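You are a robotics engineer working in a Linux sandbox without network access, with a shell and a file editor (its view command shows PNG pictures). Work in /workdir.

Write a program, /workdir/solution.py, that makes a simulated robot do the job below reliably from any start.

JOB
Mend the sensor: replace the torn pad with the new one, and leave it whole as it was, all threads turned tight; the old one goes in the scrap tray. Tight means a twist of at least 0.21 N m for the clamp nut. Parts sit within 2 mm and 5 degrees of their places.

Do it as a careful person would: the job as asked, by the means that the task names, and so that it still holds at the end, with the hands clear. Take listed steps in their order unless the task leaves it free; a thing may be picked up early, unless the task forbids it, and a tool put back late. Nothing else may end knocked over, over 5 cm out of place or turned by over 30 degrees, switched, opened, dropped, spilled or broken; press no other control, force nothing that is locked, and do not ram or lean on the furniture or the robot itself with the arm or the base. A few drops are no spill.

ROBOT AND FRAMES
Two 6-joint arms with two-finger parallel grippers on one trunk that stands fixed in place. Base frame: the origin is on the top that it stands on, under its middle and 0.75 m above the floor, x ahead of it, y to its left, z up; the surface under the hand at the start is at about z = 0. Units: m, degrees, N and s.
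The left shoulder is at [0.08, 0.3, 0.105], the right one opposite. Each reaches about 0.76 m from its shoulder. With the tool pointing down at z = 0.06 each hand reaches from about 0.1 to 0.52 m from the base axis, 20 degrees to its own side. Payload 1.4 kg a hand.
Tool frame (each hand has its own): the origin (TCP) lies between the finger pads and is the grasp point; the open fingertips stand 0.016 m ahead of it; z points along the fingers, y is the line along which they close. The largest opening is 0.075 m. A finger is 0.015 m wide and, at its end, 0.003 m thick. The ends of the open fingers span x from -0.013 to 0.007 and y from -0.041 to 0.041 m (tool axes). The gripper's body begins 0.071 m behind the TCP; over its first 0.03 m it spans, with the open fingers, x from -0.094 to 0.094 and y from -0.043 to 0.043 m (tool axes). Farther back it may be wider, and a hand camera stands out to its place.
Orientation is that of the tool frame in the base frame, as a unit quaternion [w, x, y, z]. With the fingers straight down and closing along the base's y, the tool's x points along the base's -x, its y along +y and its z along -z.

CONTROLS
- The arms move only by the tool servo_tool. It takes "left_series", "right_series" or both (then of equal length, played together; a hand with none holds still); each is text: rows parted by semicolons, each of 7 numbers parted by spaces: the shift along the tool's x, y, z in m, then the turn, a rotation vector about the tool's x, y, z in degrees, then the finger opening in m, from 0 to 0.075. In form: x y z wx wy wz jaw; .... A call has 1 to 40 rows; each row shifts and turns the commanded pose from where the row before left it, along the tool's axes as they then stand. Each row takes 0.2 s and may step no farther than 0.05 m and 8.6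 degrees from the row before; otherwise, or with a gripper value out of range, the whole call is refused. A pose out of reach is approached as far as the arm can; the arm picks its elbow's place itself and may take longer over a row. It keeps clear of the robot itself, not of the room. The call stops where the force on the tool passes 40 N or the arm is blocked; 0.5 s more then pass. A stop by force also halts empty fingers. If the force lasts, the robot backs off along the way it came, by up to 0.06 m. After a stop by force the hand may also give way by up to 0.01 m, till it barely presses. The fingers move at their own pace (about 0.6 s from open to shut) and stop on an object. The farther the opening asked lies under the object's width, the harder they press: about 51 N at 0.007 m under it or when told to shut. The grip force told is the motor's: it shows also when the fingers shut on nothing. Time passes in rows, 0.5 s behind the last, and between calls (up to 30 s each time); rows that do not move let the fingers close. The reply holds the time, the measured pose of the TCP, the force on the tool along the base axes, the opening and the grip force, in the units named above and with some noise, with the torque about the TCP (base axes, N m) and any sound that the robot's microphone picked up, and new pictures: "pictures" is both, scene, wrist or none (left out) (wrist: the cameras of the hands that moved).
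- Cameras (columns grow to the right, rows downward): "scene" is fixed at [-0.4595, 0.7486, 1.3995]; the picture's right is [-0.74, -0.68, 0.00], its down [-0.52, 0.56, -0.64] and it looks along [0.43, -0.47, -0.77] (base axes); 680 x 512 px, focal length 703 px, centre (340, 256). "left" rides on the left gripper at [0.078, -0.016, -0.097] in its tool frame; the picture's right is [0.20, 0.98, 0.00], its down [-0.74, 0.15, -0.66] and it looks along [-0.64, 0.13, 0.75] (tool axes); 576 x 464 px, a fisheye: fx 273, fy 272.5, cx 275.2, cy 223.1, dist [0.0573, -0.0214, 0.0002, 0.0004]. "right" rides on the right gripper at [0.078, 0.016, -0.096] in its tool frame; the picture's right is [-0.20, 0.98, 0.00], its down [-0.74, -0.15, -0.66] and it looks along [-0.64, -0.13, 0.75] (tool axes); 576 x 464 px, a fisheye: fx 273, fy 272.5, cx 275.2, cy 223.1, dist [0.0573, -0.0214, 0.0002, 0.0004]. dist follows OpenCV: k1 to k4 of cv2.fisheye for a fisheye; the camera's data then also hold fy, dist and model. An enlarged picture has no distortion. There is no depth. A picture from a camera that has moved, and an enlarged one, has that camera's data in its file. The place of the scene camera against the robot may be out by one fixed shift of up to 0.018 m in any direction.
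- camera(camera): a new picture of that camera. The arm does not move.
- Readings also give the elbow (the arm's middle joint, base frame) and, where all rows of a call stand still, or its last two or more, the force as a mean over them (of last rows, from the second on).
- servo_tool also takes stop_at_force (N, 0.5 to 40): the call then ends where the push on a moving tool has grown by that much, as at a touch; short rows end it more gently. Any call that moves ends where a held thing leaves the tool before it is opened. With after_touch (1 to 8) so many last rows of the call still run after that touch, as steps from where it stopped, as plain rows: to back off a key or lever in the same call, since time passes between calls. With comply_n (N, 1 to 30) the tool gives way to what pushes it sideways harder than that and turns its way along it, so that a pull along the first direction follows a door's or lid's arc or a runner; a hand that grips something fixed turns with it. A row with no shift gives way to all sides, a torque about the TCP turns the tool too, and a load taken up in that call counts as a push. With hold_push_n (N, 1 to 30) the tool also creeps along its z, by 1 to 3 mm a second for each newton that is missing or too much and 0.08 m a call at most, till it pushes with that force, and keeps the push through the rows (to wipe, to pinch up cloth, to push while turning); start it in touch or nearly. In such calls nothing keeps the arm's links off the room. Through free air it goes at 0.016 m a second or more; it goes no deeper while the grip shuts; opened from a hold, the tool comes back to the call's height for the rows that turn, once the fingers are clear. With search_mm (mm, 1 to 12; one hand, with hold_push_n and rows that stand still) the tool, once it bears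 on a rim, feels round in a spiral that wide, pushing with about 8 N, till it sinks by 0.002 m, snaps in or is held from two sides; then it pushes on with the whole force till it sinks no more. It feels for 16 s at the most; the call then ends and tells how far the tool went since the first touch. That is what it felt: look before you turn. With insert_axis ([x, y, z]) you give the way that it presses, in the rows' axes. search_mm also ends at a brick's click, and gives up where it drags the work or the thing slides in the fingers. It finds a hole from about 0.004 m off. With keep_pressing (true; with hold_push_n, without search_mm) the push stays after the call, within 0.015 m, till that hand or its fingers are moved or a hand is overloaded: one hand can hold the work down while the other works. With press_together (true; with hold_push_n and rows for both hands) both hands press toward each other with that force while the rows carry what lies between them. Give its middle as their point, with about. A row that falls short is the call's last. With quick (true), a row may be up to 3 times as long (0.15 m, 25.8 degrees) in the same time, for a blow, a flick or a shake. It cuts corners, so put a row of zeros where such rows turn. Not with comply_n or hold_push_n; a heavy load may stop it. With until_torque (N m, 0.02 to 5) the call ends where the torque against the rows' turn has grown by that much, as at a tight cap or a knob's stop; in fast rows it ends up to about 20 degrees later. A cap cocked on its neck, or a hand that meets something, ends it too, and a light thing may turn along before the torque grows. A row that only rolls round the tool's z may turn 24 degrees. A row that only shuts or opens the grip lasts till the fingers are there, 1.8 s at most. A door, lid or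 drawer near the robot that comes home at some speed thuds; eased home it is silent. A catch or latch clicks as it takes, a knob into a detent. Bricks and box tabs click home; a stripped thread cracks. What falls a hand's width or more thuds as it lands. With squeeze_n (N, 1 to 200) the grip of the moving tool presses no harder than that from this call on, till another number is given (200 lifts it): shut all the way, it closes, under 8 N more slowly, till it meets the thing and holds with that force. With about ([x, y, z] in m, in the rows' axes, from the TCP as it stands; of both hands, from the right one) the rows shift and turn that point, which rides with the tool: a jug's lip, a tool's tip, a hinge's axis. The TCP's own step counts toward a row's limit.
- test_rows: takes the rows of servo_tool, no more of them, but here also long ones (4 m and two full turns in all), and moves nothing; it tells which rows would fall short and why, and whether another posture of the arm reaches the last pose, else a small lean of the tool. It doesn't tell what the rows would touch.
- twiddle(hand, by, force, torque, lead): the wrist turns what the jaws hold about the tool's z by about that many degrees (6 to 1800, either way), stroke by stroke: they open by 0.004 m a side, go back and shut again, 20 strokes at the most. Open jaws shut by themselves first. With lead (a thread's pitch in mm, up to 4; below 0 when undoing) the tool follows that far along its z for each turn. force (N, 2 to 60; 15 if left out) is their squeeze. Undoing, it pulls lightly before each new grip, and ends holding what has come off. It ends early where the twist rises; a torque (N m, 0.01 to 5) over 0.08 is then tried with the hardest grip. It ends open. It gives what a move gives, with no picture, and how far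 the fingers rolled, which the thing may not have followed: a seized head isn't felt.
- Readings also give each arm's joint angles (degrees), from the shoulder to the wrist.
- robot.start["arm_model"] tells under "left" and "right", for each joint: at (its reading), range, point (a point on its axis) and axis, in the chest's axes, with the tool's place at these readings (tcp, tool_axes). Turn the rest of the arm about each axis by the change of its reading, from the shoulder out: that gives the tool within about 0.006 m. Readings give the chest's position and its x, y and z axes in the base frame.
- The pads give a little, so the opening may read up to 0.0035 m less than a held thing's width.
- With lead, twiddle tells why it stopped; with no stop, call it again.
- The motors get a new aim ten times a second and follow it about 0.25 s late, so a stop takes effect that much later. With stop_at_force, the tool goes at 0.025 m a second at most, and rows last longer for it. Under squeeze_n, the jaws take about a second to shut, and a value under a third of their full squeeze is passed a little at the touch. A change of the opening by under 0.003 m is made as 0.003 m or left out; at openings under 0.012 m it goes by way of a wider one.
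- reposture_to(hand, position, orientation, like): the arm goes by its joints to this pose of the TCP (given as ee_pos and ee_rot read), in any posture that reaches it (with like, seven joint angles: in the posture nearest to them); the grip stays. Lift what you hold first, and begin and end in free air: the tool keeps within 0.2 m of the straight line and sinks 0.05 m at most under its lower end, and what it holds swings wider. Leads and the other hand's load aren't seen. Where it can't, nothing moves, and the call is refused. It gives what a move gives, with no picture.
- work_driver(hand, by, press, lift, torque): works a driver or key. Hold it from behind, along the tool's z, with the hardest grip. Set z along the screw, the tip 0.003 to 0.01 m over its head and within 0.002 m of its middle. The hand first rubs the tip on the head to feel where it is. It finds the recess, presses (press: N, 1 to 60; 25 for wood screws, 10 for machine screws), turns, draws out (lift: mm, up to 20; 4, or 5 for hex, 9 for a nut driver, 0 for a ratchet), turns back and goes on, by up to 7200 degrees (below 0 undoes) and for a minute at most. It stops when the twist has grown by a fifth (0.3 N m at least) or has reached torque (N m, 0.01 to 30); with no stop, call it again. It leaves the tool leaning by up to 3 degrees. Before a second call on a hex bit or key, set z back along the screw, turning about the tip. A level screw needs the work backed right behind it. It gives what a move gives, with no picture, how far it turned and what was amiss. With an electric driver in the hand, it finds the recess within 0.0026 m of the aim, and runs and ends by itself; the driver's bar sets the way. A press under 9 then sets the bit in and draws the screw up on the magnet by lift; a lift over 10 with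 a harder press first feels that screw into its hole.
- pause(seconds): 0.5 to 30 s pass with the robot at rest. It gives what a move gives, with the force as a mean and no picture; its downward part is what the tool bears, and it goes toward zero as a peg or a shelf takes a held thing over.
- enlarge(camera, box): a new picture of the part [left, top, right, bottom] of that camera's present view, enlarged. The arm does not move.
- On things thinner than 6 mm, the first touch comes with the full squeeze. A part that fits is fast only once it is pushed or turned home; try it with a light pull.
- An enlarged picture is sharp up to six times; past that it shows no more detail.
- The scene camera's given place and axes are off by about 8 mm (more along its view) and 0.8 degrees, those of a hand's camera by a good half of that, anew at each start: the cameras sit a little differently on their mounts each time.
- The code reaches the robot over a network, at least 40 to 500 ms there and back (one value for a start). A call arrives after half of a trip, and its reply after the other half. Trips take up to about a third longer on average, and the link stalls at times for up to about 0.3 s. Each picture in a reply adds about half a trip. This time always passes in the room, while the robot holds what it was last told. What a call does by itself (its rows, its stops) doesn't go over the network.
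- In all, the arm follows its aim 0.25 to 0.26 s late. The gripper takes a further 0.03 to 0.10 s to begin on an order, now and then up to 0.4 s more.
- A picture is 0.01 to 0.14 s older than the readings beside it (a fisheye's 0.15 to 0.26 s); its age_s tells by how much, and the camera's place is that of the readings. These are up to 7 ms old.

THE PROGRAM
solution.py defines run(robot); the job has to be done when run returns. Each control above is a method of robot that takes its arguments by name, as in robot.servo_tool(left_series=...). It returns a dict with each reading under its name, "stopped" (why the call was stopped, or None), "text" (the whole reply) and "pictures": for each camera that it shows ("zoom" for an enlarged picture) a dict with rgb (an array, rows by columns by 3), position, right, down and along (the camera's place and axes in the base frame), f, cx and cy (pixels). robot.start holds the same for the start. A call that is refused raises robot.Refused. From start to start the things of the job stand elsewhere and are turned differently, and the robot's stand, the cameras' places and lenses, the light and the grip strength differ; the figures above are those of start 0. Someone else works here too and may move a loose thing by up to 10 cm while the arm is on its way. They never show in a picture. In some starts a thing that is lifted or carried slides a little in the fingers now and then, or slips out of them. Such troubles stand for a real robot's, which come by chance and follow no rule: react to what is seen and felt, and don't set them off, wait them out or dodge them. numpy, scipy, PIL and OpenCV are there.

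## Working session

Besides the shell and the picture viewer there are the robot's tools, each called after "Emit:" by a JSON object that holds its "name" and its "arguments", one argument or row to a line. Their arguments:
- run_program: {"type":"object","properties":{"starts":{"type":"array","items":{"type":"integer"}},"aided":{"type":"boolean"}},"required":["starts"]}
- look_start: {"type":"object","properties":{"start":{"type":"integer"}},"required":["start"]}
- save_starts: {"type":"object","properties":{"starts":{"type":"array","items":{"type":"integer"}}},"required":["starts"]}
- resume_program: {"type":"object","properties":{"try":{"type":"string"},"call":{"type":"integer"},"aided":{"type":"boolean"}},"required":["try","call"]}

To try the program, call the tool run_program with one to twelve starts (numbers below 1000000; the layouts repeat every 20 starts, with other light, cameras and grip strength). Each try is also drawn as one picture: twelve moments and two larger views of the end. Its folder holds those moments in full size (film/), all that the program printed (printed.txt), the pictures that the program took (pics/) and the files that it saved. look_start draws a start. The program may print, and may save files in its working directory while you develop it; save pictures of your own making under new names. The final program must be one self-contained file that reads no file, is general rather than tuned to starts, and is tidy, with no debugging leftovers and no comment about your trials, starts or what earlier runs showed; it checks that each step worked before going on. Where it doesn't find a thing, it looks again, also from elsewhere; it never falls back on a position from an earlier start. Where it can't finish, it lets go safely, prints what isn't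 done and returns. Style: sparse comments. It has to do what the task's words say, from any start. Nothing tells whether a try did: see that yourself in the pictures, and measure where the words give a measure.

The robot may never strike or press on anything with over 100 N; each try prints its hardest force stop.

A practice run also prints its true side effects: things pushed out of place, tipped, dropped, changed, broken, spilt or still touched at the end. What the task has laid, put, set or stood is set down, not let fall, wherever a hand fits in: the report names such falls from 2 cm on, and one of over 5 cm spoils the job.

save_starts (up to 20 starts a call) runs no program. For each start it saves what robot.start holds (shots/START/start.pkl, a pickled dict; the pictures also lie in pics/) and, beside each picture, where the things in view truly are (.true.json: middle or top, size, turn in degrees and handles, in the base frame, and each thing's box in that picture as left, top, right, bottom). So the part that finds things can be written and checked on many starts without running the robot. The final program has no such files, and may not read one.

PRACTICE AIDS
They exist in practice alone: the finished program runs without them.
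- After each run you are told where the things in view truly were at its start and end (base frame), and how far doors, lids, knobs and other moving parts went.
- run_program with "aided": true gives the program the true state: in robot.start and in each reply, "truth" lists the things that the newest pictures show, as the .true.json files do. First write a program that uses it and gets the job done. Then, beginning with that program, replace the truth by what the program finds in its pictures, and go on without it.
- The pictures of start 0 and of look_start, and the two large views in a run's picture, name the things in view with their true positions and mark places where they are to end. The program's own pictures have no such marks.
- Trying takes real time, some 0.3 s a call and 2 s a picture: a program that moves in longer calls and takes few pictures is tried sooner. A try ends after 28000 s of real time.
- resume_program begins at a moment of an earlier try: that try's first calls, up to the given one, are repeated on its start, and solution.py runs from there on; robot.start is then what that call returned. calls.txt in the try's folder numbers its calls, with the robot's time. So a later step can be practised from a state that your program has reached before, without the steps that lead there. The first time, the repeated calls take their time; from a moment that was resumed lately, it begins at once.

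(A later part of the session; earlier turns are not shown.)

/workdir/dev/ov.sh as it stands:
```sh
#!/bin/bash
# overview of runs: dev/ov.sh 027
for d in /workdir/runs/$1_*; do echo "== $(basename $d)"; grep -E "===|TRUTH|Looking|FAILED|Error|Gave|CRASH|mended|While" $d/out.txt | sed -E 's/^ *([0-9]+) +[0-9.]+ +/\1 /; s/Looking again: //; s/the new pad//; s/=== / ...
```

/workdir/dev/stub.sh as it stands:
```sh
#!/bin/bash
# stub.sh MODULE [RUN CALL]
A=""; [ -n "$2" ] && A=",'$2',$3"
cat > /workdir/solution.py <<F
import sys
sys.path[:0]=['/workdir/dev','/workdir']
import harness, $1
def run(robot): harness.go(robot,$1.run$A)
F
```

View /workdir/pics/end029.png

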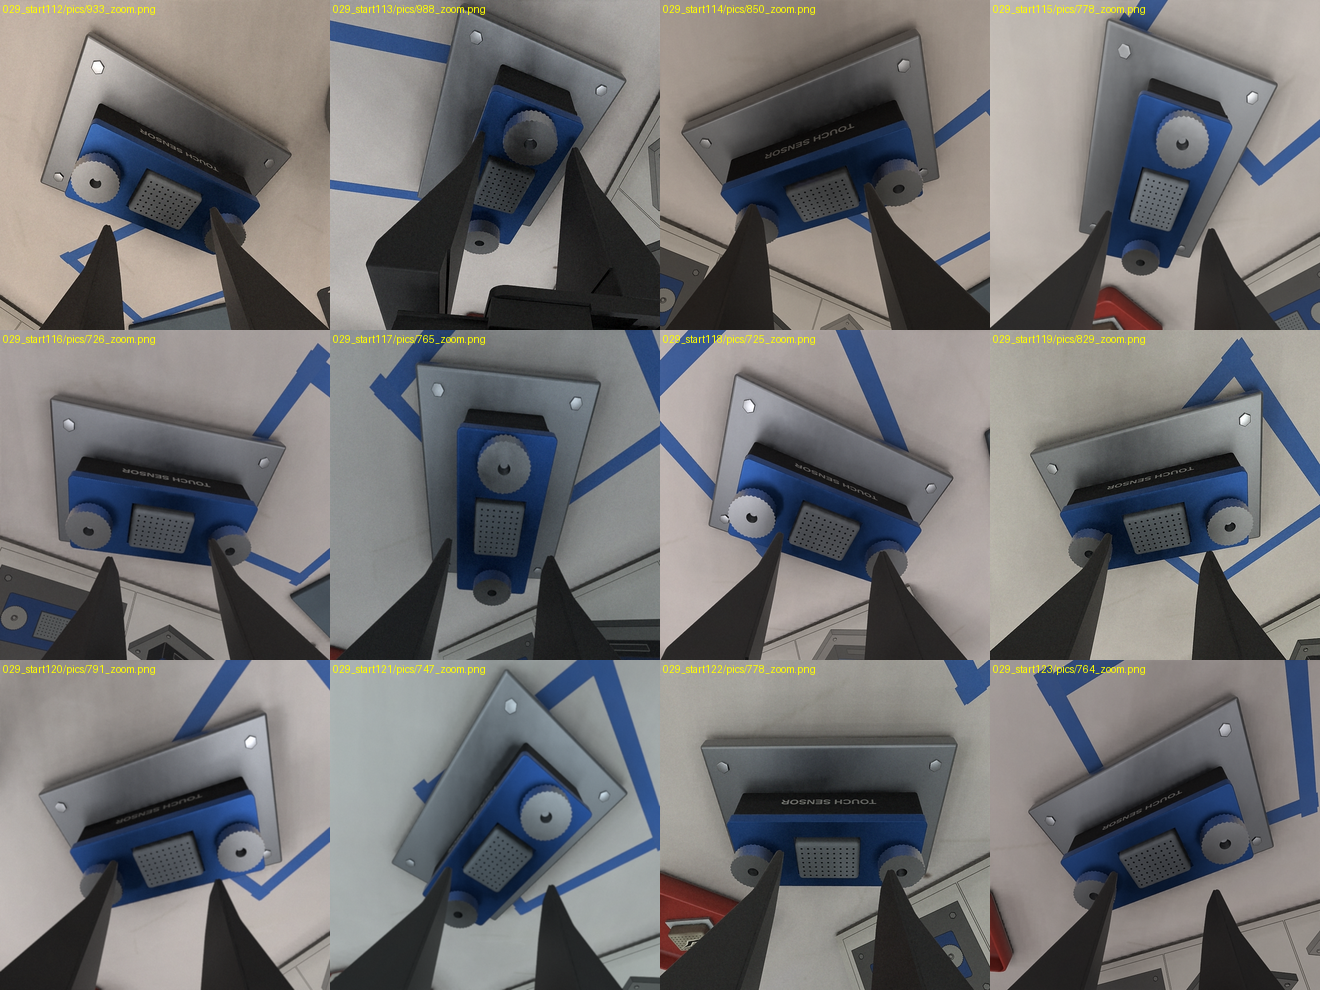

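```bash
cd /workdir && cp -r src src_v9; cat dev/full.py; ls dev
```

```text
"""Dev only: runs sol.Job with tracing."""
import traceback, sol, functools, time, cv2, numpy as np
from dbg import *
R=[None]; D=[0]; LAST=[]; N=[0]
def name(a):
    if isinstance(a,(sol.Thing,sol.Hand)): return a.name+(('+' if a.seat[0,3]>0 else '-') if isinstance(a,sol.Nut) else '')
    if isinstance(a,np.ndarray) and a.shape==(4,4): return '[%.1f %.1f %.1f y%.1f t%.1f]'%(*a[:3,3]*1000,yaw_of(a),tilt_of(a))
    if isinstance(a,np.ndarray): return str(a.round(3))
    if isinstance(a,(list,tuple)): return '('+','.join(name(x) for x in a[:3])+')' if len(a)<4 else '(..)'
    if isinstance(a,(float,np.floating)): return '%.4g'%a
    if isinstance(a,sol.Picture): return 'pic'
    return str(a)
def log(*a): print('%4d %6.1f'%(R[0].n,R[0].clock),' '*D[0]+' '.join(str(x) for x in a))
def st(h): return 'at %s lag %s w %.1f F %s M %s'%(name(h.pose@DOWN),sx(difference(h.aim,h.pose)).round(1),h.width*1000,h.force,h.torque)
def trace(cls,n,before=True,after=None):
    f=getattr(cls,n)
    @functools.wraps(f)
    def g(self,*a,**k):
        if before: log(n,*[name(x) for x in a])
        D[0]+=1
        try: r=f(self,*a,**k)
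        except (sol.Retry,sol.Failed): raise
        except Exception: traceback.print_exc(file=__import__('sys').stdout); raise
        finally: D[0]-=1
        if after: log(n,*([] if before else [name(x) for x in a]),'->',name(r) if r is not None else '',after(self,a,r))
        return r
    setattr(cls,n,g)
for n in 'stand_up find take park set_down insert undo do_up start_thread wake remove scrap fit fasten leave release find_room check'.split():
    if hasattr(sol.Job,n): trace(sol.Job,n)
trace(sol.Job,'pending',False); trace(sol.Job,'recover',False); trace(sol.Job,'prepare',False)
for n in 'plan inspect comes_off hand_for'.split(): trace(sol.Job,n,False,lambda s,a,r:'')
trace(sol.Job,'stroke',False,lambda s,a,r:'eng %.2f '%a[1].engaged+st(a[0]))
for n in 'feel settle wiggle close_in'.split(): trace(sol.Hand,n,False,lambda s,a,r:st(s))
trace(sol.Hand,'find_fingers',False,lambda s,a,r:show(inv(s.given_mount)@s.mount))
_grip=sol.Hand.grip
def grip(s,jaw):
    _grip(s,jaw)
    if s.gripping: log('grip %.1f'%(jaw*1000),st(s))
sol.Hand.grip=grip
_init=sol.Match.__init__
def init(s,*a,**k): _init(s,*a,**k); LAST.append(s)
sol.Match.__init__=init
_see=sol.Job.see
def see(s,hand,thing,guess,doubt):
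    LAST.clear(); t=time.process_time(); pic,T=_see(s,hand,thing,guess,doubt)
    m=max(LAST,key=lambda m:m.count) if LAST else None
    mid=pose((0,0,thing.shape.top))
    log('see',hand.name[0],name(thing),doubt,'q %.2f n %d'%(m.quality,m.count) if m else '','NONE' if T is None else 'innov %s'%show(inv(guess@mid)@pic.pose@T@mid).round(1),'' if T is None else name(pic.pose@T),'cpu %.1f'%(time.process_time()-t))
    im=draw(m) if m else pic.rgb.astype(np.uint8).copy()
    if not m and T is not None:
        for u in pic.project(apply(T,thing.shape.corners()[:len(thing.shape.corners())//2])): cv2.circle(im,tuple(u.round().astype(int).tolist()),2,(0,255,0),-1)
    cv2.imwrite('s%04d.jpg'%R[0].n,im[...,::-1],[cv2.IMWRITE_JPEG_QUALITY,85])
    return pic,T
sol.Job.see=see
def run(robot):
    R[0]=robot; sol.run(robot); log('END')
__pycache__
base.py
build.sh
bund2.py
bundle.py
dbg.py
drops.py
drops2.py
drops3.py
e1.py
e2.py
e3.py
e4.py
e5.py
e6.py
e7.py
e8.py
ed.py
ex.py
fing.py
full.py
geo1.py
geo2.pkl
geo2.py
geo3.pkl
geo3.py
harness.py
kin1.py
kin2.py
lag.py
lay.py
lg.sh
m0.png
m1.png
m2.png
m3.png
mont.py
nA.pkl
nB.pkl
nC.pkl
nD.pkl
odd.pkl
ov.sh
r.pkl
rA.pkl
rB.pkl
side.pkl
side_best.pkl
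sight.pkl
sol_v6.py
sol_v7.py
sol_v8.py
sol_v9.py
stub.sh
sum.sh
t_back.py
t_bias.py
t_boss.py
t_calls.py
t_close.py
t_collect.py
t_drop.py
t_feel.py
t_fing.py
t_fl.py
t_flip.py
t_fold.py
t_hyp.py
t_hyp2.py
t_in2.py
t_ins.py
t_lab.py
t_lab2.py
t_lag.py
t_land.py
t_nut.py
t_nutq.py
t_nutq2.py
t_odd.py
t_odd2.py
t_odd3.py
t_one.py
t_pad.py
t_pad2.py
t_pad3.py
t_plan.py
t_re.py
t_rel.py
t_replay.py
t_search.py
t_side.py
t_side2.py
t_side3.py
t_side4.py
t_slide.py
t_sq.py
t_tear.py
t_tear2.py
t_turn.py
tear.pkl
vis.py
x_drops.py
x_drops3.py
z.png
```

```bash
cd /workdir && dev/stub.sh drops && cat solution.py
```

```text
import sys
sys.path[:0]=['/workdir/dev','/workdir']
import harness, drops
def run(robot): harness.go(robot,drops.run)
```

Emit:
{"name": "run_program", "arguments": {
  "starts": [124,126,128,133],
  "aided": true
}}

```text
start 124: the program ran to its end; ended at 493 s after 258 calls; force stops 0; side effects: none; picture: runs/030_start124/film.png
truly, at the start (base frame, m): touch sensor middle [0.214, 0.164, 0.032], turned -100.0 degrees; pad middle [0.311, 0.461, 0.009], turned -9.0 degrees; clamp frame middle [0.214, 0.164, 0.052], turned -100.0 degrees; clamp nut middle [0.222, 0.21, 0.063], turned -100.0 degrees; clamp nut middle [0.206, 0.119, 0.063], turned -100.0 degrees; torn pad middle [0.214, 0.164, 0.052], turned -100.0 degrees; scrap top [0.322, -0.265, 0.004], turned -83.0 degrees; kitting board middle [0.385, 0.35, 0.004], turned -107.0 degrees; scrap tray middle [0.322, -0.265, 0.013], turned -83.0 degrees; small white box middle [0.531, 0.451, 0.034], turned -90.0 degrees; violet test lamp middle [0.486, -0.486, 0.042], turned 142.0 degrees; test lamp switch middle [0.467, -0.511, 0.03], turned to 7.0 degrees (shut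 -7.0, open 7.0); leaflet middle [0.539, -0.023, 0.133], turned -95.0 degrees; tracker power switch middle [0.495, -0.65, 0.051], turned to -7.0 degrees (shut -7.0, open 7.0); log key middle [0.495, -0.7, 0.048], slid to -0.0 (shut 0.0, open 0.005)
truly, at the end (base frame, m): touch sensor middle [0.214, 0.164, 0.032], turned -100.0 degrees; pad middle [0.311, 0.461, 0.009], turned -9.0 degrees; clamp frame middle [0.214, 0.164, 0.052], turned -100.0 degrees; clamp nut middle [0.246, 0.313, 0.008], turned 176.0 degrees; clamp nut middle [0.206, 0.119, 0.063], turned -100.0 degrees; torn pad middle [0.214, 0.164, 0.052], turned -100.0 degrees; scrap top [0.322, -0.265, 0.004], turned -83.0 degrees; grey lead middle [0.126, -0.594, 0.011]; kitting board middle [0.385, 0.35, 0.004], turned -107.0 degrees; scrap tray middle [0.322, -0.265, 0.013], turned -83.0 degrees; grey plug middle [0.028, -0.57, 0.015], turned -90.0 degrees; grey plug middle [0.028, -0.618, 0.015], turned -90.0 degrees; violet test lamp middle [0.486, -0.486, 0.042], turned 142.0 degrees; yellow lead middle [0.125, -0.688, 0.011]; table scale tare button middle [0.244, 0.72, 0.019], slid to -0.0 (shut 0.0, open 0.002); yellow plug middle [0.028, -0.664, 0.015], turned -90.0 degrees
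truly, parts that move: test lamp switch turns from -7 (shut) to 7 (open) degrees: 7 at the start, 7 to 7 on the way, 7 at the end; tracker power switch turns from -7 (shut) to 7 (open) degrees: -7 at the start, -7 to -7 on the way, -7 at the end; log key slides from 0 (shut) to 5 (open) mm: -0 at the start, -0 to -0 on the way, -0 at the end; calibration key slides from 0 (shut) to 5 (open) mm: -0 at the start, -0 to -0 on the way, -0 at the end; table scale tare button slides from 0 (shut) to 2 (open) mm: -0 at the start, -0 to -0 on the way, -0 at the end

start 126: the program ran to its end; ended at 1027 s after 484 calls; force stops 0; side effects: none; picture: runs/030_start126/film.png
truly, at the start (base frame, m): touch sensor middle [0.319, -0.09, 0.032], turned -130.0 degrees; pad middle [0.415, 0.252, 0.017], turned -113.0 degrees; clamp frame middle [0.319, -0.09, 0.052], turned -130.0 degrees; clamp nut middle [0.349, -0.054, 0.063], turned -130.0 degrees; clamp nut middle [0.29, -0.125, 0.063], turned -130.0 degrees; torn pad middle [0.319, -0.09, 0.052], turned -130.0 degrees; scrap top [0.319, -0.322, 0.004], turned -66.0 degrees; scrap tray middle [0.319, -0.322, 0.013], turned -66.0 degrees; kitting board middle [0.384, 0.197, 0.004], turned -79.0 degrees; small white box middle [0.531, 0.351, 0.034], turned -90.0 degrees; leaflet middle [0.547, -0.122, 0.133], turned -85.0 degrees; violet test lamp middle [0.486, -0.586, 0.042], turned 142.0 degrees; test lamp switch middle [0.467, -0.611, 0.03], turned to 7.0 degrees (shut -7.0, open 7.0); table scale middle [0.33, 0.675, 0.009], turned -90.0 degrees; mailer box lid middle [0.79, -0.147, 0.075], turned to -0.0 degrees (shut 0.0, open 125.0)
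truly, at the end (base frame, m): touch sensor middle [0.319, -0.09, 0.032], turned -130.0 degrees; pad middle [0.415, 0.252, 0.017], turned -113.0 degrees; clamp frame middle [0.319, -0.09, 0.052], turned -130.0 degrees; clamp nut middle [0.166, -0.004, 0.008], turned 74.0 degrees; clamp nut middle [0.29, -0.125, 0.063], turned -130.0 degrees; torn pad middle [0.319, -0.09, 0.052], turned -130.0 degrees; scrap top [0.319, -0.322, 0.004], turned -66.0 degrees; scrap tray middle [0.319, -0.322, 0.013], turned -66.0 degrees; grey lead middle [0.126, -0.694, 0.011]; grey plug middle [0.028, -0.67, 0.015], turned -90.0 degrees; kitting board middle [0.384, 0.197, 0.004], turned -79.0 degrees; test lamp switch middle [0.467, -0.611, 0.03], turned to 7.0 degrees (shut -7.0, open 7.0); small white box middle [0.531, 0.351, 0.034], turned -90.0 degrees; violet test lamp middle [0.486, -0.586, 0.042], turned 142.0 degrees; grey plug middle [0.028, -0.718, 0.015], turned -90.0 degrees; yellow lead middle [0.125, -0.788, 0.011]
truly, parts that move: test lamp switch turns from -7 (shut) to 7 (open) degrees: 7 at the start, 7 to 7 on the way, 7 at the end; mailer box lid turns from 0 (shut) to 125 (open) degrees: -0 at the start, -0 to -0 on the way, -0 at the end; table scale tare button slides from 0 (shut) to 2 (open) mm: -0 at the start, -0 to -0 on the way, -0 at the end

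start 128: the program ran to its end; ended at 520 s after 221 calls; force stops 0; side effects: none; picture: runs/030_start128/film.png
truly, at the start (base frame, m): touch sensor middle [0.304, -0.062, 0.032], turned -71.0 degrees; pad middle [0.4, 0.158, 0.016], turned -72.0 degrees; clamp frame middle [0.304, -0.062, 0.052], turned -71.0 degrees; clamp nut middle [0.289, -0.018, 0.063], turned -71.0 degrees; clamp nut middle [0.319, -0.105, 0.063], turned -71.0 degrees; torn pad middle [0.304, -0.062, 0.052], turned -71.0 degrees; scrap top [0.351, -0.289, 0.004], turned -92.0 degrees; scrap tray middle [0.351, -0.289, 0.013], turned -92.0 degrees; kitting board middle [0.331, 0.225, 0.004], turned -84.0 degrees; small white box middle [0.531, 0.351, 0.034], turned -90.0 degrees; leaflet middle [0.546, -0.112, 0.133], turned -95.0 degrees; violet test lamp middle [0.486, -0.586, 0.042], turned 142.0 degrees; test lamp switch middle [0.467, -0.611, 0.03], turned to 7.0 degrees (shut -7.0, open 7.0); table scale tare button middle [0.244, 0.62, 0.019], slid to -0.0 (shut 0.0, open 0.002); table scale middle [0.33, 0.675, 0.009], turned -90.0 degrees; mailer box lid middle [0.79, -0.147, 0.075], turned to -0.0 degrees (shut 0.0, open 125.0)
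truly, at the end (base frame, m): touch sensor middle [0.304, -0.062, 0.032], turned -71.0 degrees; pad middle [0.4, 0.158, 0.016], turned -72.0 degrees; clamp frame middle [0.304, -0.062, 0.052], turned -71.0 degrees; clamp nut middle [0.424, -0.186, 0.008], turned 114.0 degrees; clamp nut middle [0.319, -0.105, 0.063], turned -71.0 degrees; torn pad middle [0.304, -0.062, 0.052], turned -71.0 degrees; scrap top [0.351, -0.289, 0.004], turned -92.0 degrees; scrap tray middle [0.351, -0.289, 0.013], turned -92.0 degrees; leaflet middle [0.596, -0.114, 0.133], turned -86.0 degrees; table scale tare button middle [0.244, 0.62, 0.019], slid to -0.0 (shut 0.0, open 0.002); kitting board middle [0.331, 0.225, 0.004], turned -84.0 degrees; table scale middle [0.33, 0.675, 0.009], turned -90.0 degrees; small white box middle [0.531, 0.351, 0.034], turned -90.0 degrees; mailer box lid middle [0.806, -0.143, 0.075], turned to -0.0 degrees (shut 0.0, open 125.0); violet test lamp middle [0.486, -0.586, 0.042], turned 142.0 degrees; large mailer box middle [0.838, -0.142, 0.041], turned -88.0 degrees
truly, parts that move: test lamp switch turns from -7 (shut) to 7 (open) degrees: 7 at the start, 7 to 7 on the way, 7 at the end; table scale tare button slides from 0 (shut) to 2 (open) mm: -0 at the start, -0 to -0 on the way, -0 at the end; mailer box lid turns from 0 (shut) to 125 (open) degrees: -0 at the start, -0 to -0 on the way, -0 at the end
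CRASH

start 133: the program ran to its end; ended at 718 s after 407 calls; force stops 0; side effects: none; picture: runs/030_start133/film.png
truly, at the start (base frame, m): touch sensor middle [0.378, -0.008, 0.032], turned -102.0 degrees; pad middle [0.299, 0.254, 0.017], turned -100.0 degrees; clamp frame middle [0.378, -0.008, 0.052], turned -102.0 degrees; clamp nut middle [0.387, 0.037, 0.063], turned -102.0 degrees; clamp nut middle [0.368, -0.053, 0.063], turned -102.0 degrees; torn pad middle [0.378, -0.008, 0.052], turned -102.0 degrees; scrap top [0.406, -0.413, 0.004], turned -102.0 degrees; small white box middle [0.531, 0.301, 0.034], turned -90.0 degrees; scrap tray middle [0.406, -0.413, 0.013], turned -102.0 degrees; kitting board middle [0.306, 0.2, 0.004], turned -108.0 degrees; leaflet middle [0.575, -0.1, 0.133], turned -90.0 degrees; table scale tare button middle [0.244, 0.57, 0.019], slid to -0.0 (shut 0.0, open 0.002); table scale middle [0.33, 0.625, 0.009], turned -90.0 degrees; violet test lamp middle [0.486, -0.636, 0.042], turned 142.0 degrees; test lamp switch middle [0.467, -0.661, 0.03], turned to 7.0 degrees (shut -7.0, open 7.0); mailer box lid middle [0.79, -0.197, 0.075], turned to -0.0 degrees (shut 0.0, open 125.0)
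truly, at the end (base frame, m): touch sensor middle [0.378, -0.008, 0.032], turned -102.0 degrees; pad middle [0.299, 0.254, 0.017], turned -100.0 degrees; clamp frame middle [0.378, -0.008, 0.052], turned -102.0 degrees; clamp nut middle [0.387, 0.037, 0.063], turned -102.0 degrees; clamp nut middle [0.289, 0.094, 0.008], turned 174.0 degrees; torn pad middle [0.378, -0.008, 0.052], turned -102.0 degrees; scrap top [0.406, -0.413, 0.004], turned -102.0 degrees; scrap tray middle [0.406, -0.413, 0.013], turned -102.0 degrees; table scale middle [0.33, 0.625, 0.009], turned -90.0 degrees; kitting board middle [0.306, 0.2, 0.004], turned -108.0 degrees; small white box middle [0.531, 0.301, 0.034], turned -90.0 degrees; grey lead middle [0.126, -0.744, 0.011]; grey plug middle [0.028, -0.72, 0.015], turned -90.0 degrees; test lamp switch middle [0.467, -0.661, 0.03], turned to 7.0 degrees (shut -7.0, open 7.0); violet test lamp middle [0.486, -0.636, 0.042], turned 142.0 degrees; grey plug middle [0.028, -0.768, 0.015], turned -90.0 degrees
truly, parts that move: table scale tare button slides from 0 (shut) to 2 (open) mm: -0 at the start, -0 to -0 on the way, -0 at the end; test lamp switch turns from -7 (shut) to 7 (open) degrees: 7 at the start, 7 to 7 on the way, 7 at the end; mailer box lid turns from 0 (shut) to 125 (open) degrees: -0 at the start, -0 to -0 on the way, -0 at the end
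```

```bash
cd /workdir && dev/ov.sh 030; echo; grep -n "DROP" runs/030_start128/out.txt; tail -n 60 runs/030_start128/out.txt | cut -c1-190
```

```text
== 030_start124
138 DROP 0;150 TRUTH [([0.211, 0.222, 0.063], 0), ([0.206, 0.119, 0.063], 0)];195 RECOVERED in 70 s ;196 TRUTH [([0.243, 0.309, 0.008], 0), ([0.206, 0.119, 0.063], 0)];196 DROP 1;212 TRUTH [([0.215, 0.255, 0.016], 130), ([0.206, 0.119, 0.063], 0)];FAILED: the clamp nut could not be set down;239 TRUTH [([0.247, 0.314, 0.052], 177), ([0.206, 0.119, 0.063], 0)];While leaving: the clamp nut could not be set down;
== 030_start126
129 DROP 0;143 TRUTH [([0.42, 0.059, 0.008], 0), ([0.29, -0.125, 0.063], 0)];156 RECOVERED in 57 s ;157 TRUTH [([0.42, 0.059, 0.008], 0), ([0.29, -0.125, 0.063], 0)];157 DROP 1;173 TRUTH [([0.27, 0.014, 0.008], 0), ([0.29, -0.125, 0.063], 0)];179 RECOVERED in 25 s ;180 TRUTH [([0.27, 0.014, 0.008], 0), ([0.29, -0.125, 0.063], 0)];180 DROP 2;193 TRUTH [([0.403, 0.094, 0.008], 180), ([0.29, -0.125, 0.063], 0)];276 RECOVERED in 174 s ;277 TRUTH [([0.174, -0.012, 0.008], 0), ([0.29, -0.125, 0.063], 0)];277 DROP 3;the right hand met something;301 TRUTH [([0.249, -0.25, 0.008], 180), ([0.29, -0.125, 0.063], 0)];the clamp nut lost;387 RECOVERED in 179 s ;388 TRUTH [([0.216, -0.191, 0.008], 0), ([0.29, -0.125, 0.063], 0)];388 DROP 4;403 TRUTH [([0.407, -0.026, 0.008], 180), ([0.29, -0.125, 0.063], 0)];479 RECOVERED in 148 s ;480 TRUTH [([0.166, -0.004, 0.008], 0), ([0.29, -0.125, 0.063], 0)];
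== 030_start128
130 DROP 0;140 TRUTH [([0.424, -0.186, 0.008], 180), ([0.319, -0.105, 0.063], 0)];the clamp nut lies otherwise than it did;152 RECOVERED in 36 s ;153 TRUTH [([0.424, -0.186, 0.008], 180), ([0.319, -0.105, 0.063], 0)];153 DROP 1;the clamp nut lies otherwise than it did;the clamp nut lies otherwise than it did;the clamp nut lies otherwise than it did;the clamp nut lies otherwise than it did;the clamp nut lies otherwise than it did;the clamp nut lies otherwise than it did;the clamp nut lies otherwise than it did;the clamp nut lies otherwise than it did;the clamp nut lies otherwise than it did;the clamp nut lies otherwise than it did;the clamp nut lies otherwise than it did;the clamp nut lies otherwise than it did;the clamp nut lies otherwise than it did;the clamp nut lies otherwise than it did;the clamp nut lies otherwise than it did;the clamp nut lies otherwise than it did;
== 030_start133
133 DROP 0;150 TRUTH [([0.387, 0.037, 0.063], 0), ([0.316, -0.137, 0.008], 0)];156 RECOVERED in 21 s ;157 TRUTH [([0.387, 0.037, 0.063], 0), ([0.316, -0.137, 0.008], 0)];157 DROP 1;174 TRUTH [([0.387, 0.037, 0.063], 0), ([0.287, -0.027, 0.014], 90)];219 RECOVERED in 73 s ;220 TRUTH [([0.387, 0.037, 0.063], 0), ([0.343, -0.156, 0.008], 0)];220 DROP 2;234 TRUTH [([0.387, 0.037, 0.063], 0), ([0.338, -0.009, 0.023], 180)];314 RECOVERED in 141 s ;315 TRUTH [([0.387, 0.037, 0.063], 0), ([0.297, -0.147, 0.008], 0)];315 DROP 3;328 TRUTH [([0.387, 0.037, 0.063], 0), ([0.232, -0.114, 0.008], 180)];the clamp nut lies otherwise than it did;339 RECOVERED in 31 s ;340 TRUTH [([0.387, 0.037, 0.063], 0), ([0.232, -0.114, 0.008], 180)];340 DROP 4;the clamp nut lies otherwise than it did;359 TRUTH [([0.387, 0.037, 0.063], 0), ([0.321, -0.046, 0.023], 0)];402 RECOVERED in 69 s ;403 TRUTH [([0.387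, 0.037, 0.063], 0), ([0.289, 0.094, 0.008], 0)];

82: 130  251.5 === DROP 0 sensor 15
104: 153  304.2 === DROP 1 table -36
 171  360.0 plan clamp nut+ (left,right) -> (right,[417.2 -186.8 12.4 y-19.1 t178.3],0.0275) 
 171  360.0 take clamp nut+ right [417.2 -186.8 12.4 y-19.1 t178.3] 0.0275
 175  371.5  see r clamp nut+ 8 q 0.84 n 176 innov [   0.3    4.3   -8.1 -178.3   -8.6    0. ] [418.9 -190.3 15.2 y98.5 t177.9] cpu 3.7
Looking again: the clamp nut lies otherwise than it did
 175  371.5 plan clamp nut+ (left,right) -> (right,[423.5 -198.9 18.3 y-60.0 t145.0],0.0275) 
 175  371.5 take clamp nut+ right [423.5 -198.9 18.3 y-60.0 t145.0] 0.0275
 179  386.9  see r clamp nut+ 8 q 0.84 n 153 innov [-0.8  4.2  1.6 -0.6  0.   0. ] [417.2 -186.6 13.5 y66.1 t178.1] cpu 3.6
 181  392.6  see r clamp nut+ 8 q 0.83 n 157 innov [ -0.5   0.6  -9.  176.2 -33.8   0. ] [416.6 -186.3 -7.5 y-123.1 t1.9] cpu 0.2
Looking again: the clamp nut lies otherwise than it did
 181  392.6 plan clamp nut+ (left,right) -> (right,[417.2 -185.9 11.5 y159.0 t178.1],0.0275) 
 181  392.6 take clamp nut+ right [417.2 -185.9 11.5 y159.0 t178.1] 0.0275
 185  402.0  see r clamp nut+ 8 q 0.88 n 185 innov [  -1.8    4.3   -9.6  -44.8 -172.3    0. ] [421.4 -187.0 12.7 y33.7 t179.7] cpu 2.6
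Looking again: the clamp nut lies otherwise than it did
 185  402.0 plan clamp nut+ (left,right) -> (right,[426.3 -195.4 16.2 y-60.0 t145.0],0.0275) 
 185  402.0 take clamp nut+ right [426.3 -195.4 16.2 y-60.0 t145.0] 0.0275
 189  414.5  see r clamp nut+ 8 q 0.85 n 163 innov [ -3.7  -2.1 -10.7  -2.3 178.2   0. ] [416.7 -187.0 -6.6 y-153.8 t1.8] cpu 2.5
Looking again: the clamp nut lies otherwise than it did
 189  414.5 plan clamp nut+ (left,right) -> (right,[417.3 -186.9 12.4 y67.5 t178.2],0.0275) 
 189  414.5 take clamp nut+ right [417.3 -186.9 12.4 y67.5 t178.2] 0.0275
 193  425.6  see r clamp nut+ 8 q 0.86 n 178 innov [  -1.6    2.1  -10.1   39.5 -174.7   -0. ] [419.4 -188.2 13.2 y121.5 t179.0] cpu 2.8
Looking again: the clamp nut lies otherwise than it did
 193  425.6 plan clamp nut+ (left,right) -> (right,[424.1 -196.5 16.5 y-60.0 t145.0],0.0275) 
 193  425.6 take clamp nut+ right [424.1 -196.5 16.5 y-60.0 t145.0] 0.0275
 197  437.8  see r clamp nut+ 8 q 0.84 n 158 innov [  0.   -2.8 -10.1  67.6 166.3  -0. ] [416.8 -186.5 -6.7 y-84.0 t1.2] cpu 2.2
Looking again: the clamp nut lies otherwise than it did
 197  437.8 plan clamp nut+ (left,right) -> (right,[417.2 -186.4 12.3 y-86.9 t178.8],0.0275) 
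 197  437.8 take clamp nut+ right [417.2 -186.4 12.3 y-86.9 t178.8] 0.0275
 201  453.1  see r clamp nut+ 8 q 0.86 n 177 innov [   5.4    5.3   -8.5 -116.9  133.5   -0. ] [422.6 -190.7 14.7 y-139.6 t177.7] cpu 2.4
Looking again: the clamp nut lies otherwise than it did
 201  453.1 plan clamp nut+ (left,right) -> (right,[427.5 -199.3 17.7 y-60.0 t145.0],0.0275) 
 201  453.1 take clamp nut+ right [427.5 -199.3 17.7 y-60.0 t145.0] 0.0275
 205  469.4  see r clamp nut+ 8 q 0.84 n 161 innov [   6.     4.2   -8.9  119.4 -130.8   -0. ] [416.5 -186.6 -6.6 y-86.4 t1.3] cpu 2.2
Looking again: the clamp nut lies otherwise than it did
 205  469.4 plan clamp nut+ (left,right) -> (right,[416.9 -186.6 12.4 y-20.9 t178.7],0.0275) 
 205  469.4 take clamp nut+ right [416.9 -186.6 12.4 y-20.9 t178.7] 0.0275
 209  481.5  see r clamp nut+ 8 q 0.83 n 172 innov [   2.8    2.    -9.5 -100.2  148.3    0. ] [419.0 -189.0 13.8 y127.1 t178.8] cpu 2.4
Looking again: the clamp nut lies otherwise than it did
 209  481.5 plan clamp nut+ (left,right) -> (right,[423.6 -197.5 17.1 y-60.0 t145.0],0.0275) 
 209  481.5 take clamp nut+ right [423.6 -197.5 17.1 y-60.0 t145.0] 0.0275
 213  495.2  see r clamp nut+ 8 q 0.82 n 155 innov [   2.8    1.9   -9.7  133.7 -118.5   -0. ] [416.5 -186.4 -6.5 y-115.2 t1.3] cpu 3.2
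Looking again: the clamp nut lies otherwise than it did
 213  495.2 plan clamp nut+ (left,right) -> (right,[416.9 -186.4 12.5 y-29.0 t178.7],0.0275) 
 213  495.2 take clamp nut+ right [416.9 -186.4 12.5 y-29.0 t178.7] 0.0275
 217  507.7  see r clamp nut+ 8 q 0.82 n 170 innov [  1.3   1.7  -8.6  41.9 174.   -0. ] [418.2 -188.2 14.9 y175.1 t178.0] cpu 2.3
Looking again: the clamp nut lies otherwise than it did
 217  507.7 plan clamp nut+ (left,right) -> (right,[422.6 -196.5 17.9 y-60.0 t145.0],0.0275) 
 217  507.7 take clamp nut+ right [422.6 -196.5 17.9 y-60.0 t145.0] 0.0275
 221  519.6  see r clamp nut+ 8 q 0.82 n 154 innov [   0.1   -2.    -9.    40.  -174.6    0. ] [416.5 -186.6 -6.2 y-168.1 t1.1] cpu 1.9
Looking again: the clamp nut lies otherwise than it did
Traceback (most recent call last):
  File "/workdir/dev/harness.py", line 38, in go
    try: fn(Proxy(robot,load('/workdir/runs/'+replay)[:upto+1] if replay else ()))
         ~~^^^^^^^^^^^^^^^^^^^^^^^^^^^^^^^^^^^^^^^^^^^^^^^^^^^^^^^^^^^^^^^^^^^^^^^
  File "/workdir/dev/drops.py", line 36, in run
    until(job,lambda:job.holder(nut),take)
    ~~~~~^^^^^^^^^^^^^^^^^^^^^^^^^^^^^^^^^
  File "/workdir/dev/drops.py", line 16, in until
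    raise Failed('too many')
sol.Failed: too many
real 584 s
```

View /workdir/runs/030_start128/film.png

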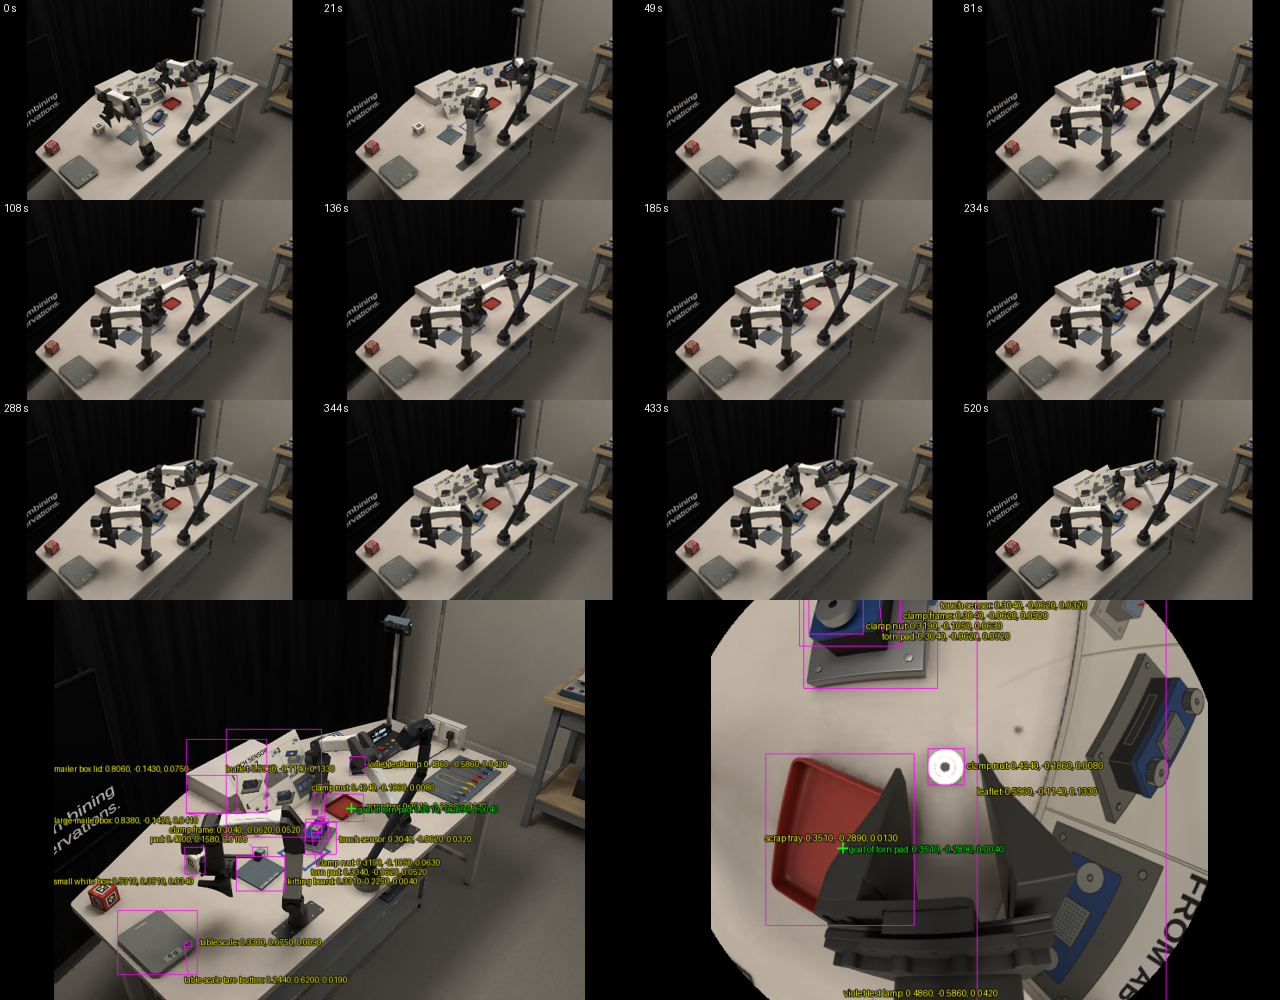

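```bash
cd /workdir && sed -n '/^class Nut/,/^class Pad/p' src_v6/50_things.py | sed -n 22,80p; W=170 dev/lg.sh 030_start124 212 242; python dev/mont.py pics/a.png 4 330 runs/030_start128/s0179.jpg runs/030_start128/s0181.jpg runs/030_start128/s0185.jpg runs/030_start128/s0189.jpg $(ls runs/030_start133/s03[2-3]*.jpg | tail -4)
```

```text
    def sits(self, T, slack=1.0):
        miss = (T - self.seat)[:3, 3] / MM
        return max(np.hypot(*miss[:2]), abs(miss[2]) * 0.8, tilt_of(T) / 5) < 2.5 * slack

    def model(self):
        return nut_model()

    def outlines(self, picture, height, centre, radius):
        return Plan(picture, height).outlines(self.model(), self.rests, self.middle(pose()), centre[:2], radius)

    def candidates(self, picture, sensor):
        on_top = self.outlines(picture, (FRAME_TOP + 12) * MM, sensor.pose[:3, 3], 0.075)
        return self.distinct(picture, on_top + self.outlines(picture, 0.018, picture.pose[:3, 3], 0.28))

    def measure(self, picture, guess, doubt):
        """Less is asked of a match that bears out a close guess."""
        match = self.match(picture, guess, doubt)
        T = picture.pose @ match.T
        expected = doubt < self.rough and np.linalg.norm(self.middle(T) - self.middle(guess)) < 0.01 and tilt_of(inv(guess) @ T) < 20
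        return match.T if match.quality > (0.52 if expected else 0.67) and match.count > 50 else None

    def match(self, picture, guess, doubt):
        """A loose nut may lie otherwise than guessed. Its turn about its own axis stays that of the guess."""
        def better(best, middle, turns, reaches):
            starts = [inv(picture.pose) @ pose(middle) @ turn @ pose(-self.middle(pose())) for turn in turns]
            others = sorted((Match(picture, self.model(), T, spread(6, 6, 6, 1), reaches) for T in starts), key=lambda m: m.score)
            others += [Match(picture, self.model(), other.T, spread(4, 4, 10, 1), (8, 5, 3, 2)) for other in others[-5:]]
            return max([best] + others, key=lambda m: m.score + 0.01 * (m is best))

        best, middle = super().match(picture, guess, doubt), self.middle(guess)
        if self.seated:
            return best
        if best.score < 0.7:
            found = sorted(self.outlines(picture, middle[2], middle, 0.012 + doubt * MM), key=lambda item: item[0])
            middle = np.mean([self.middle(T) for _, T in found[-6:]] or [middle], 0)
            best = better(best, middle, self.rests, (24, 16, 8, 2))
        best = better(best, self.middle(picture.pose @ best.T), self.rests if best.score < 0.7 else self.rests[:2], (16, 8, 4, 2))
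        best.T = best.T @ pose(yaw=-yaw_of(inv(guess) @ picture.pose @ best.T))
        return best

    @property
    def tipped(self):
        return not self.seated and tilt_of(self.pose) > 20

    def grasps(self):
        """A nut that has tipped over is taken with the hand leaning toward its top."""
        if not self.tipped:
            yield from super().grasps()
            return
        middle, tilt = self.middle(self.pose), tilt_of(self.pose)
        height = (middle[2] - apply(self.pose, self.shape.corners())[:, 2].min()) / MM
        for yaw in range(0, 360, 20) if tilt > 150 else [np.arctan2(self.pose[1, 2], self.pose[0, 2]) / DEG]:
            for lean in range(38, 33 if tilt > 150 else -12, -3):
                depth = min((height - 2 - 6 * abs(np.sin(lean * DEG))) / np.cos(lean * DEG), 7)
                for turn in (0, 180):
                    T = pose(middle, yaw=yaw) @ pitched(lean) @ pose(yaw=turn) @ DOWN @ pose((0, 0, (depth - TIP) * MM))
                    yield inv(self.pose) @ T, self.grips[0] * MM, np.exp(-abs(tilt - lean) / 25)

    def lies(self):
 212 381.0 TRUTH [([0.215, 0.255, 0.016], 130), ([0.206, 0.119, 0.063], 0)]
 212 381.0 find clamp nut+ [0.24 0.29]
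 216 387.0 see l clamp nut+ 12 q 0.98 n 167 innov [0.1 0.7 1.6 0.2 0.2 0. ] [219.8 127.7 55.5 y0.0 t0.2]
 217 387.0 see l clamp nut+ 12 q 0.78 n 141 innov [0.6 0. -0.5 -7.5 2.6 -0. ] [229.5 254.1 7.0 y65.3 t48.6] cpu 3.8
 219 410.0 see l clamp nut+ 12 q 0.80 n 146 innov [-1.2 -2.7 0.3 -0.5 0.8 0. ] [231.7 252.5 8.7 y65.4 t49.5] cpu 3.8
 220 410.0 see l sensor 6 q 0.88 n 583 innov [1.3 -1.1 0.4 -0.1 -0.4 -0. ] [230.7 171.3 0.4 y78.9 t0.4]
 221 410.0 see l clamp nut+ 8 q 0.79 n 143 innov [-0.6 1.1 -1.8 0.1 0.3 0. ] [230.2 251.1 7.9 y65.3 t49.8] cpu 4.1
 221 410.0 inspect left clamp nut+ -> False 
 221 410.0 stand_up clamp nut+
 221 410.0 plan clamp nut+ (left,right) -> (left,[232.8 264.1 22.0 y-101.5 t145.0],0.0275) 
 221 410.0 find_room left (left) clamp nut+
 223 425.3 plan clamp nut+ (left,right) -> (left,[232.8 264.1 22.0 y-101.5 t145.0],0.0275) 
 223 425.3 take clamp nut+ left [232.8 264.1 22.0 y-101.5 t145.0] 0.0275
 226 435.3 see l clamp nut+ 8 q 0.81 n 135 innov [1.8 3.3 1.5 1.3 -0.5 0. ] [227.7 254.6 6.8 y64.8 t49.0] cpu 2.4
 228 439.8 see l clamp nut+ 8 q 0.78 n 129 innov [0.8 0.2 -0.6 -0.8 0.4 0. ] [227.9 254.5 5.9 y65.1 t49.5] cpu 3.9
 230 447.3 settle [230.7 267.4 20.1 y-102.2 t145.0] 0.0008 -> at [229.2 266.2 24.4 y-102.6 t35.7] lag [1. -0.5 1.3 0.6 -0.4 0.5] w 45.0 F [-1.6 0.3 -0.7] M [-0.06 0.01 0.
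 231 448.6 grip 24.0 at [229.5 266.8 24.3 y-102.4 t35.6] lag [0.7 -1.2 1.4 0.5 -0.4 0.3] w 26.8 F [-1. -0.3 1.2] M [-0.01 -0.02 -0.03]
 234 452.2 feel 1 0.006 0.003 -> False at [230.6 267.2 31.7 y-102.5 t35.4] lag [-0.4 -1.5 3. 0.3 -0.2 0.3] w 26.8 F [-0.3 -1. -3.3] M [-0.04 -0.02 0.01]
 234 452.2 park left (left)
 234 452.2 set_down left (0.2625,0.3195,0)
 237 462.3 hover left (0.2625,0.3195,0) 0.038 -> [262.5 319.5 0.0 y180.0 t0.0] tool [268.5 319.9 59.3 y12.6 t13.9]
 238 462.3 see l clamp nut+ 4 q 0.87 n 135 innov [0. 1. -11. 174.6 -34.6 0. ] [262.0 319.6 57.2 y171.9 t177.6] cpu 1.8
 238 462.3 hover left (0.2625,0.3195,0) 0.016 -> tool [268.5 319.9 59.3 y12.6 t13.9]
 238 462.3 set_down left (0.3255,0.12,0)
 238 462.3 hover left (0.3255,0.12,0) 0.038 -> tool [268.5 319.9 59.3 y12.6 t13.9]
 238 462.3 set_down left (0.219,0.387,0)
 238 462.3 hover left (0.219,0.387,0) 0.038 -> tool [268.5 319.9 59.3 y12.6 t13.9]
 238 462.3 set_down left (0.3465,0.243,0)
 238 462.3 hover left (0.3465,0.243,0) 0.038 -> tool [268.5 319.9 59.3 y12.6 t13.9]
FAILED: the clamp nut could not be set down
 239 462.3 TRUTH [([0.247, 0.314, 0.052], 177), ([0.206, 0.119, 0.063], 0)]
 239 462.3 leave
 239 462.3 park left (left)
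 239 462.3 set_down left (0.2895,0.387,0)
 239 462.3 hover left (0.2895,0.387,0) 0.038 -> tool [268.5 319.9 59.3 y12.6 t13.9]
 239 462.3 set_down left (0.1665,0.447,0)
 239 462.3 hover left (0.1665,0.447,0) 0.038 -> tool [268.5 319.9 59.3 y12.6 t13.9]
 239 462.3 set_down left (0.2385,0.4575,0)
 239 462.3 hover left (0.2385,0.4575,0) 0.038 -> tool [268.5 319.9 59.3 y12.6 t13.9]
 239 462.3 set_down left (0.192,0.522,0)
 239 462.3 hover left (0.192,0.522,0) 0.038 -> tool [268.5 319.9 59.3 y12.6 t13.9]
While leaving: the clamp nut could not be set down
```

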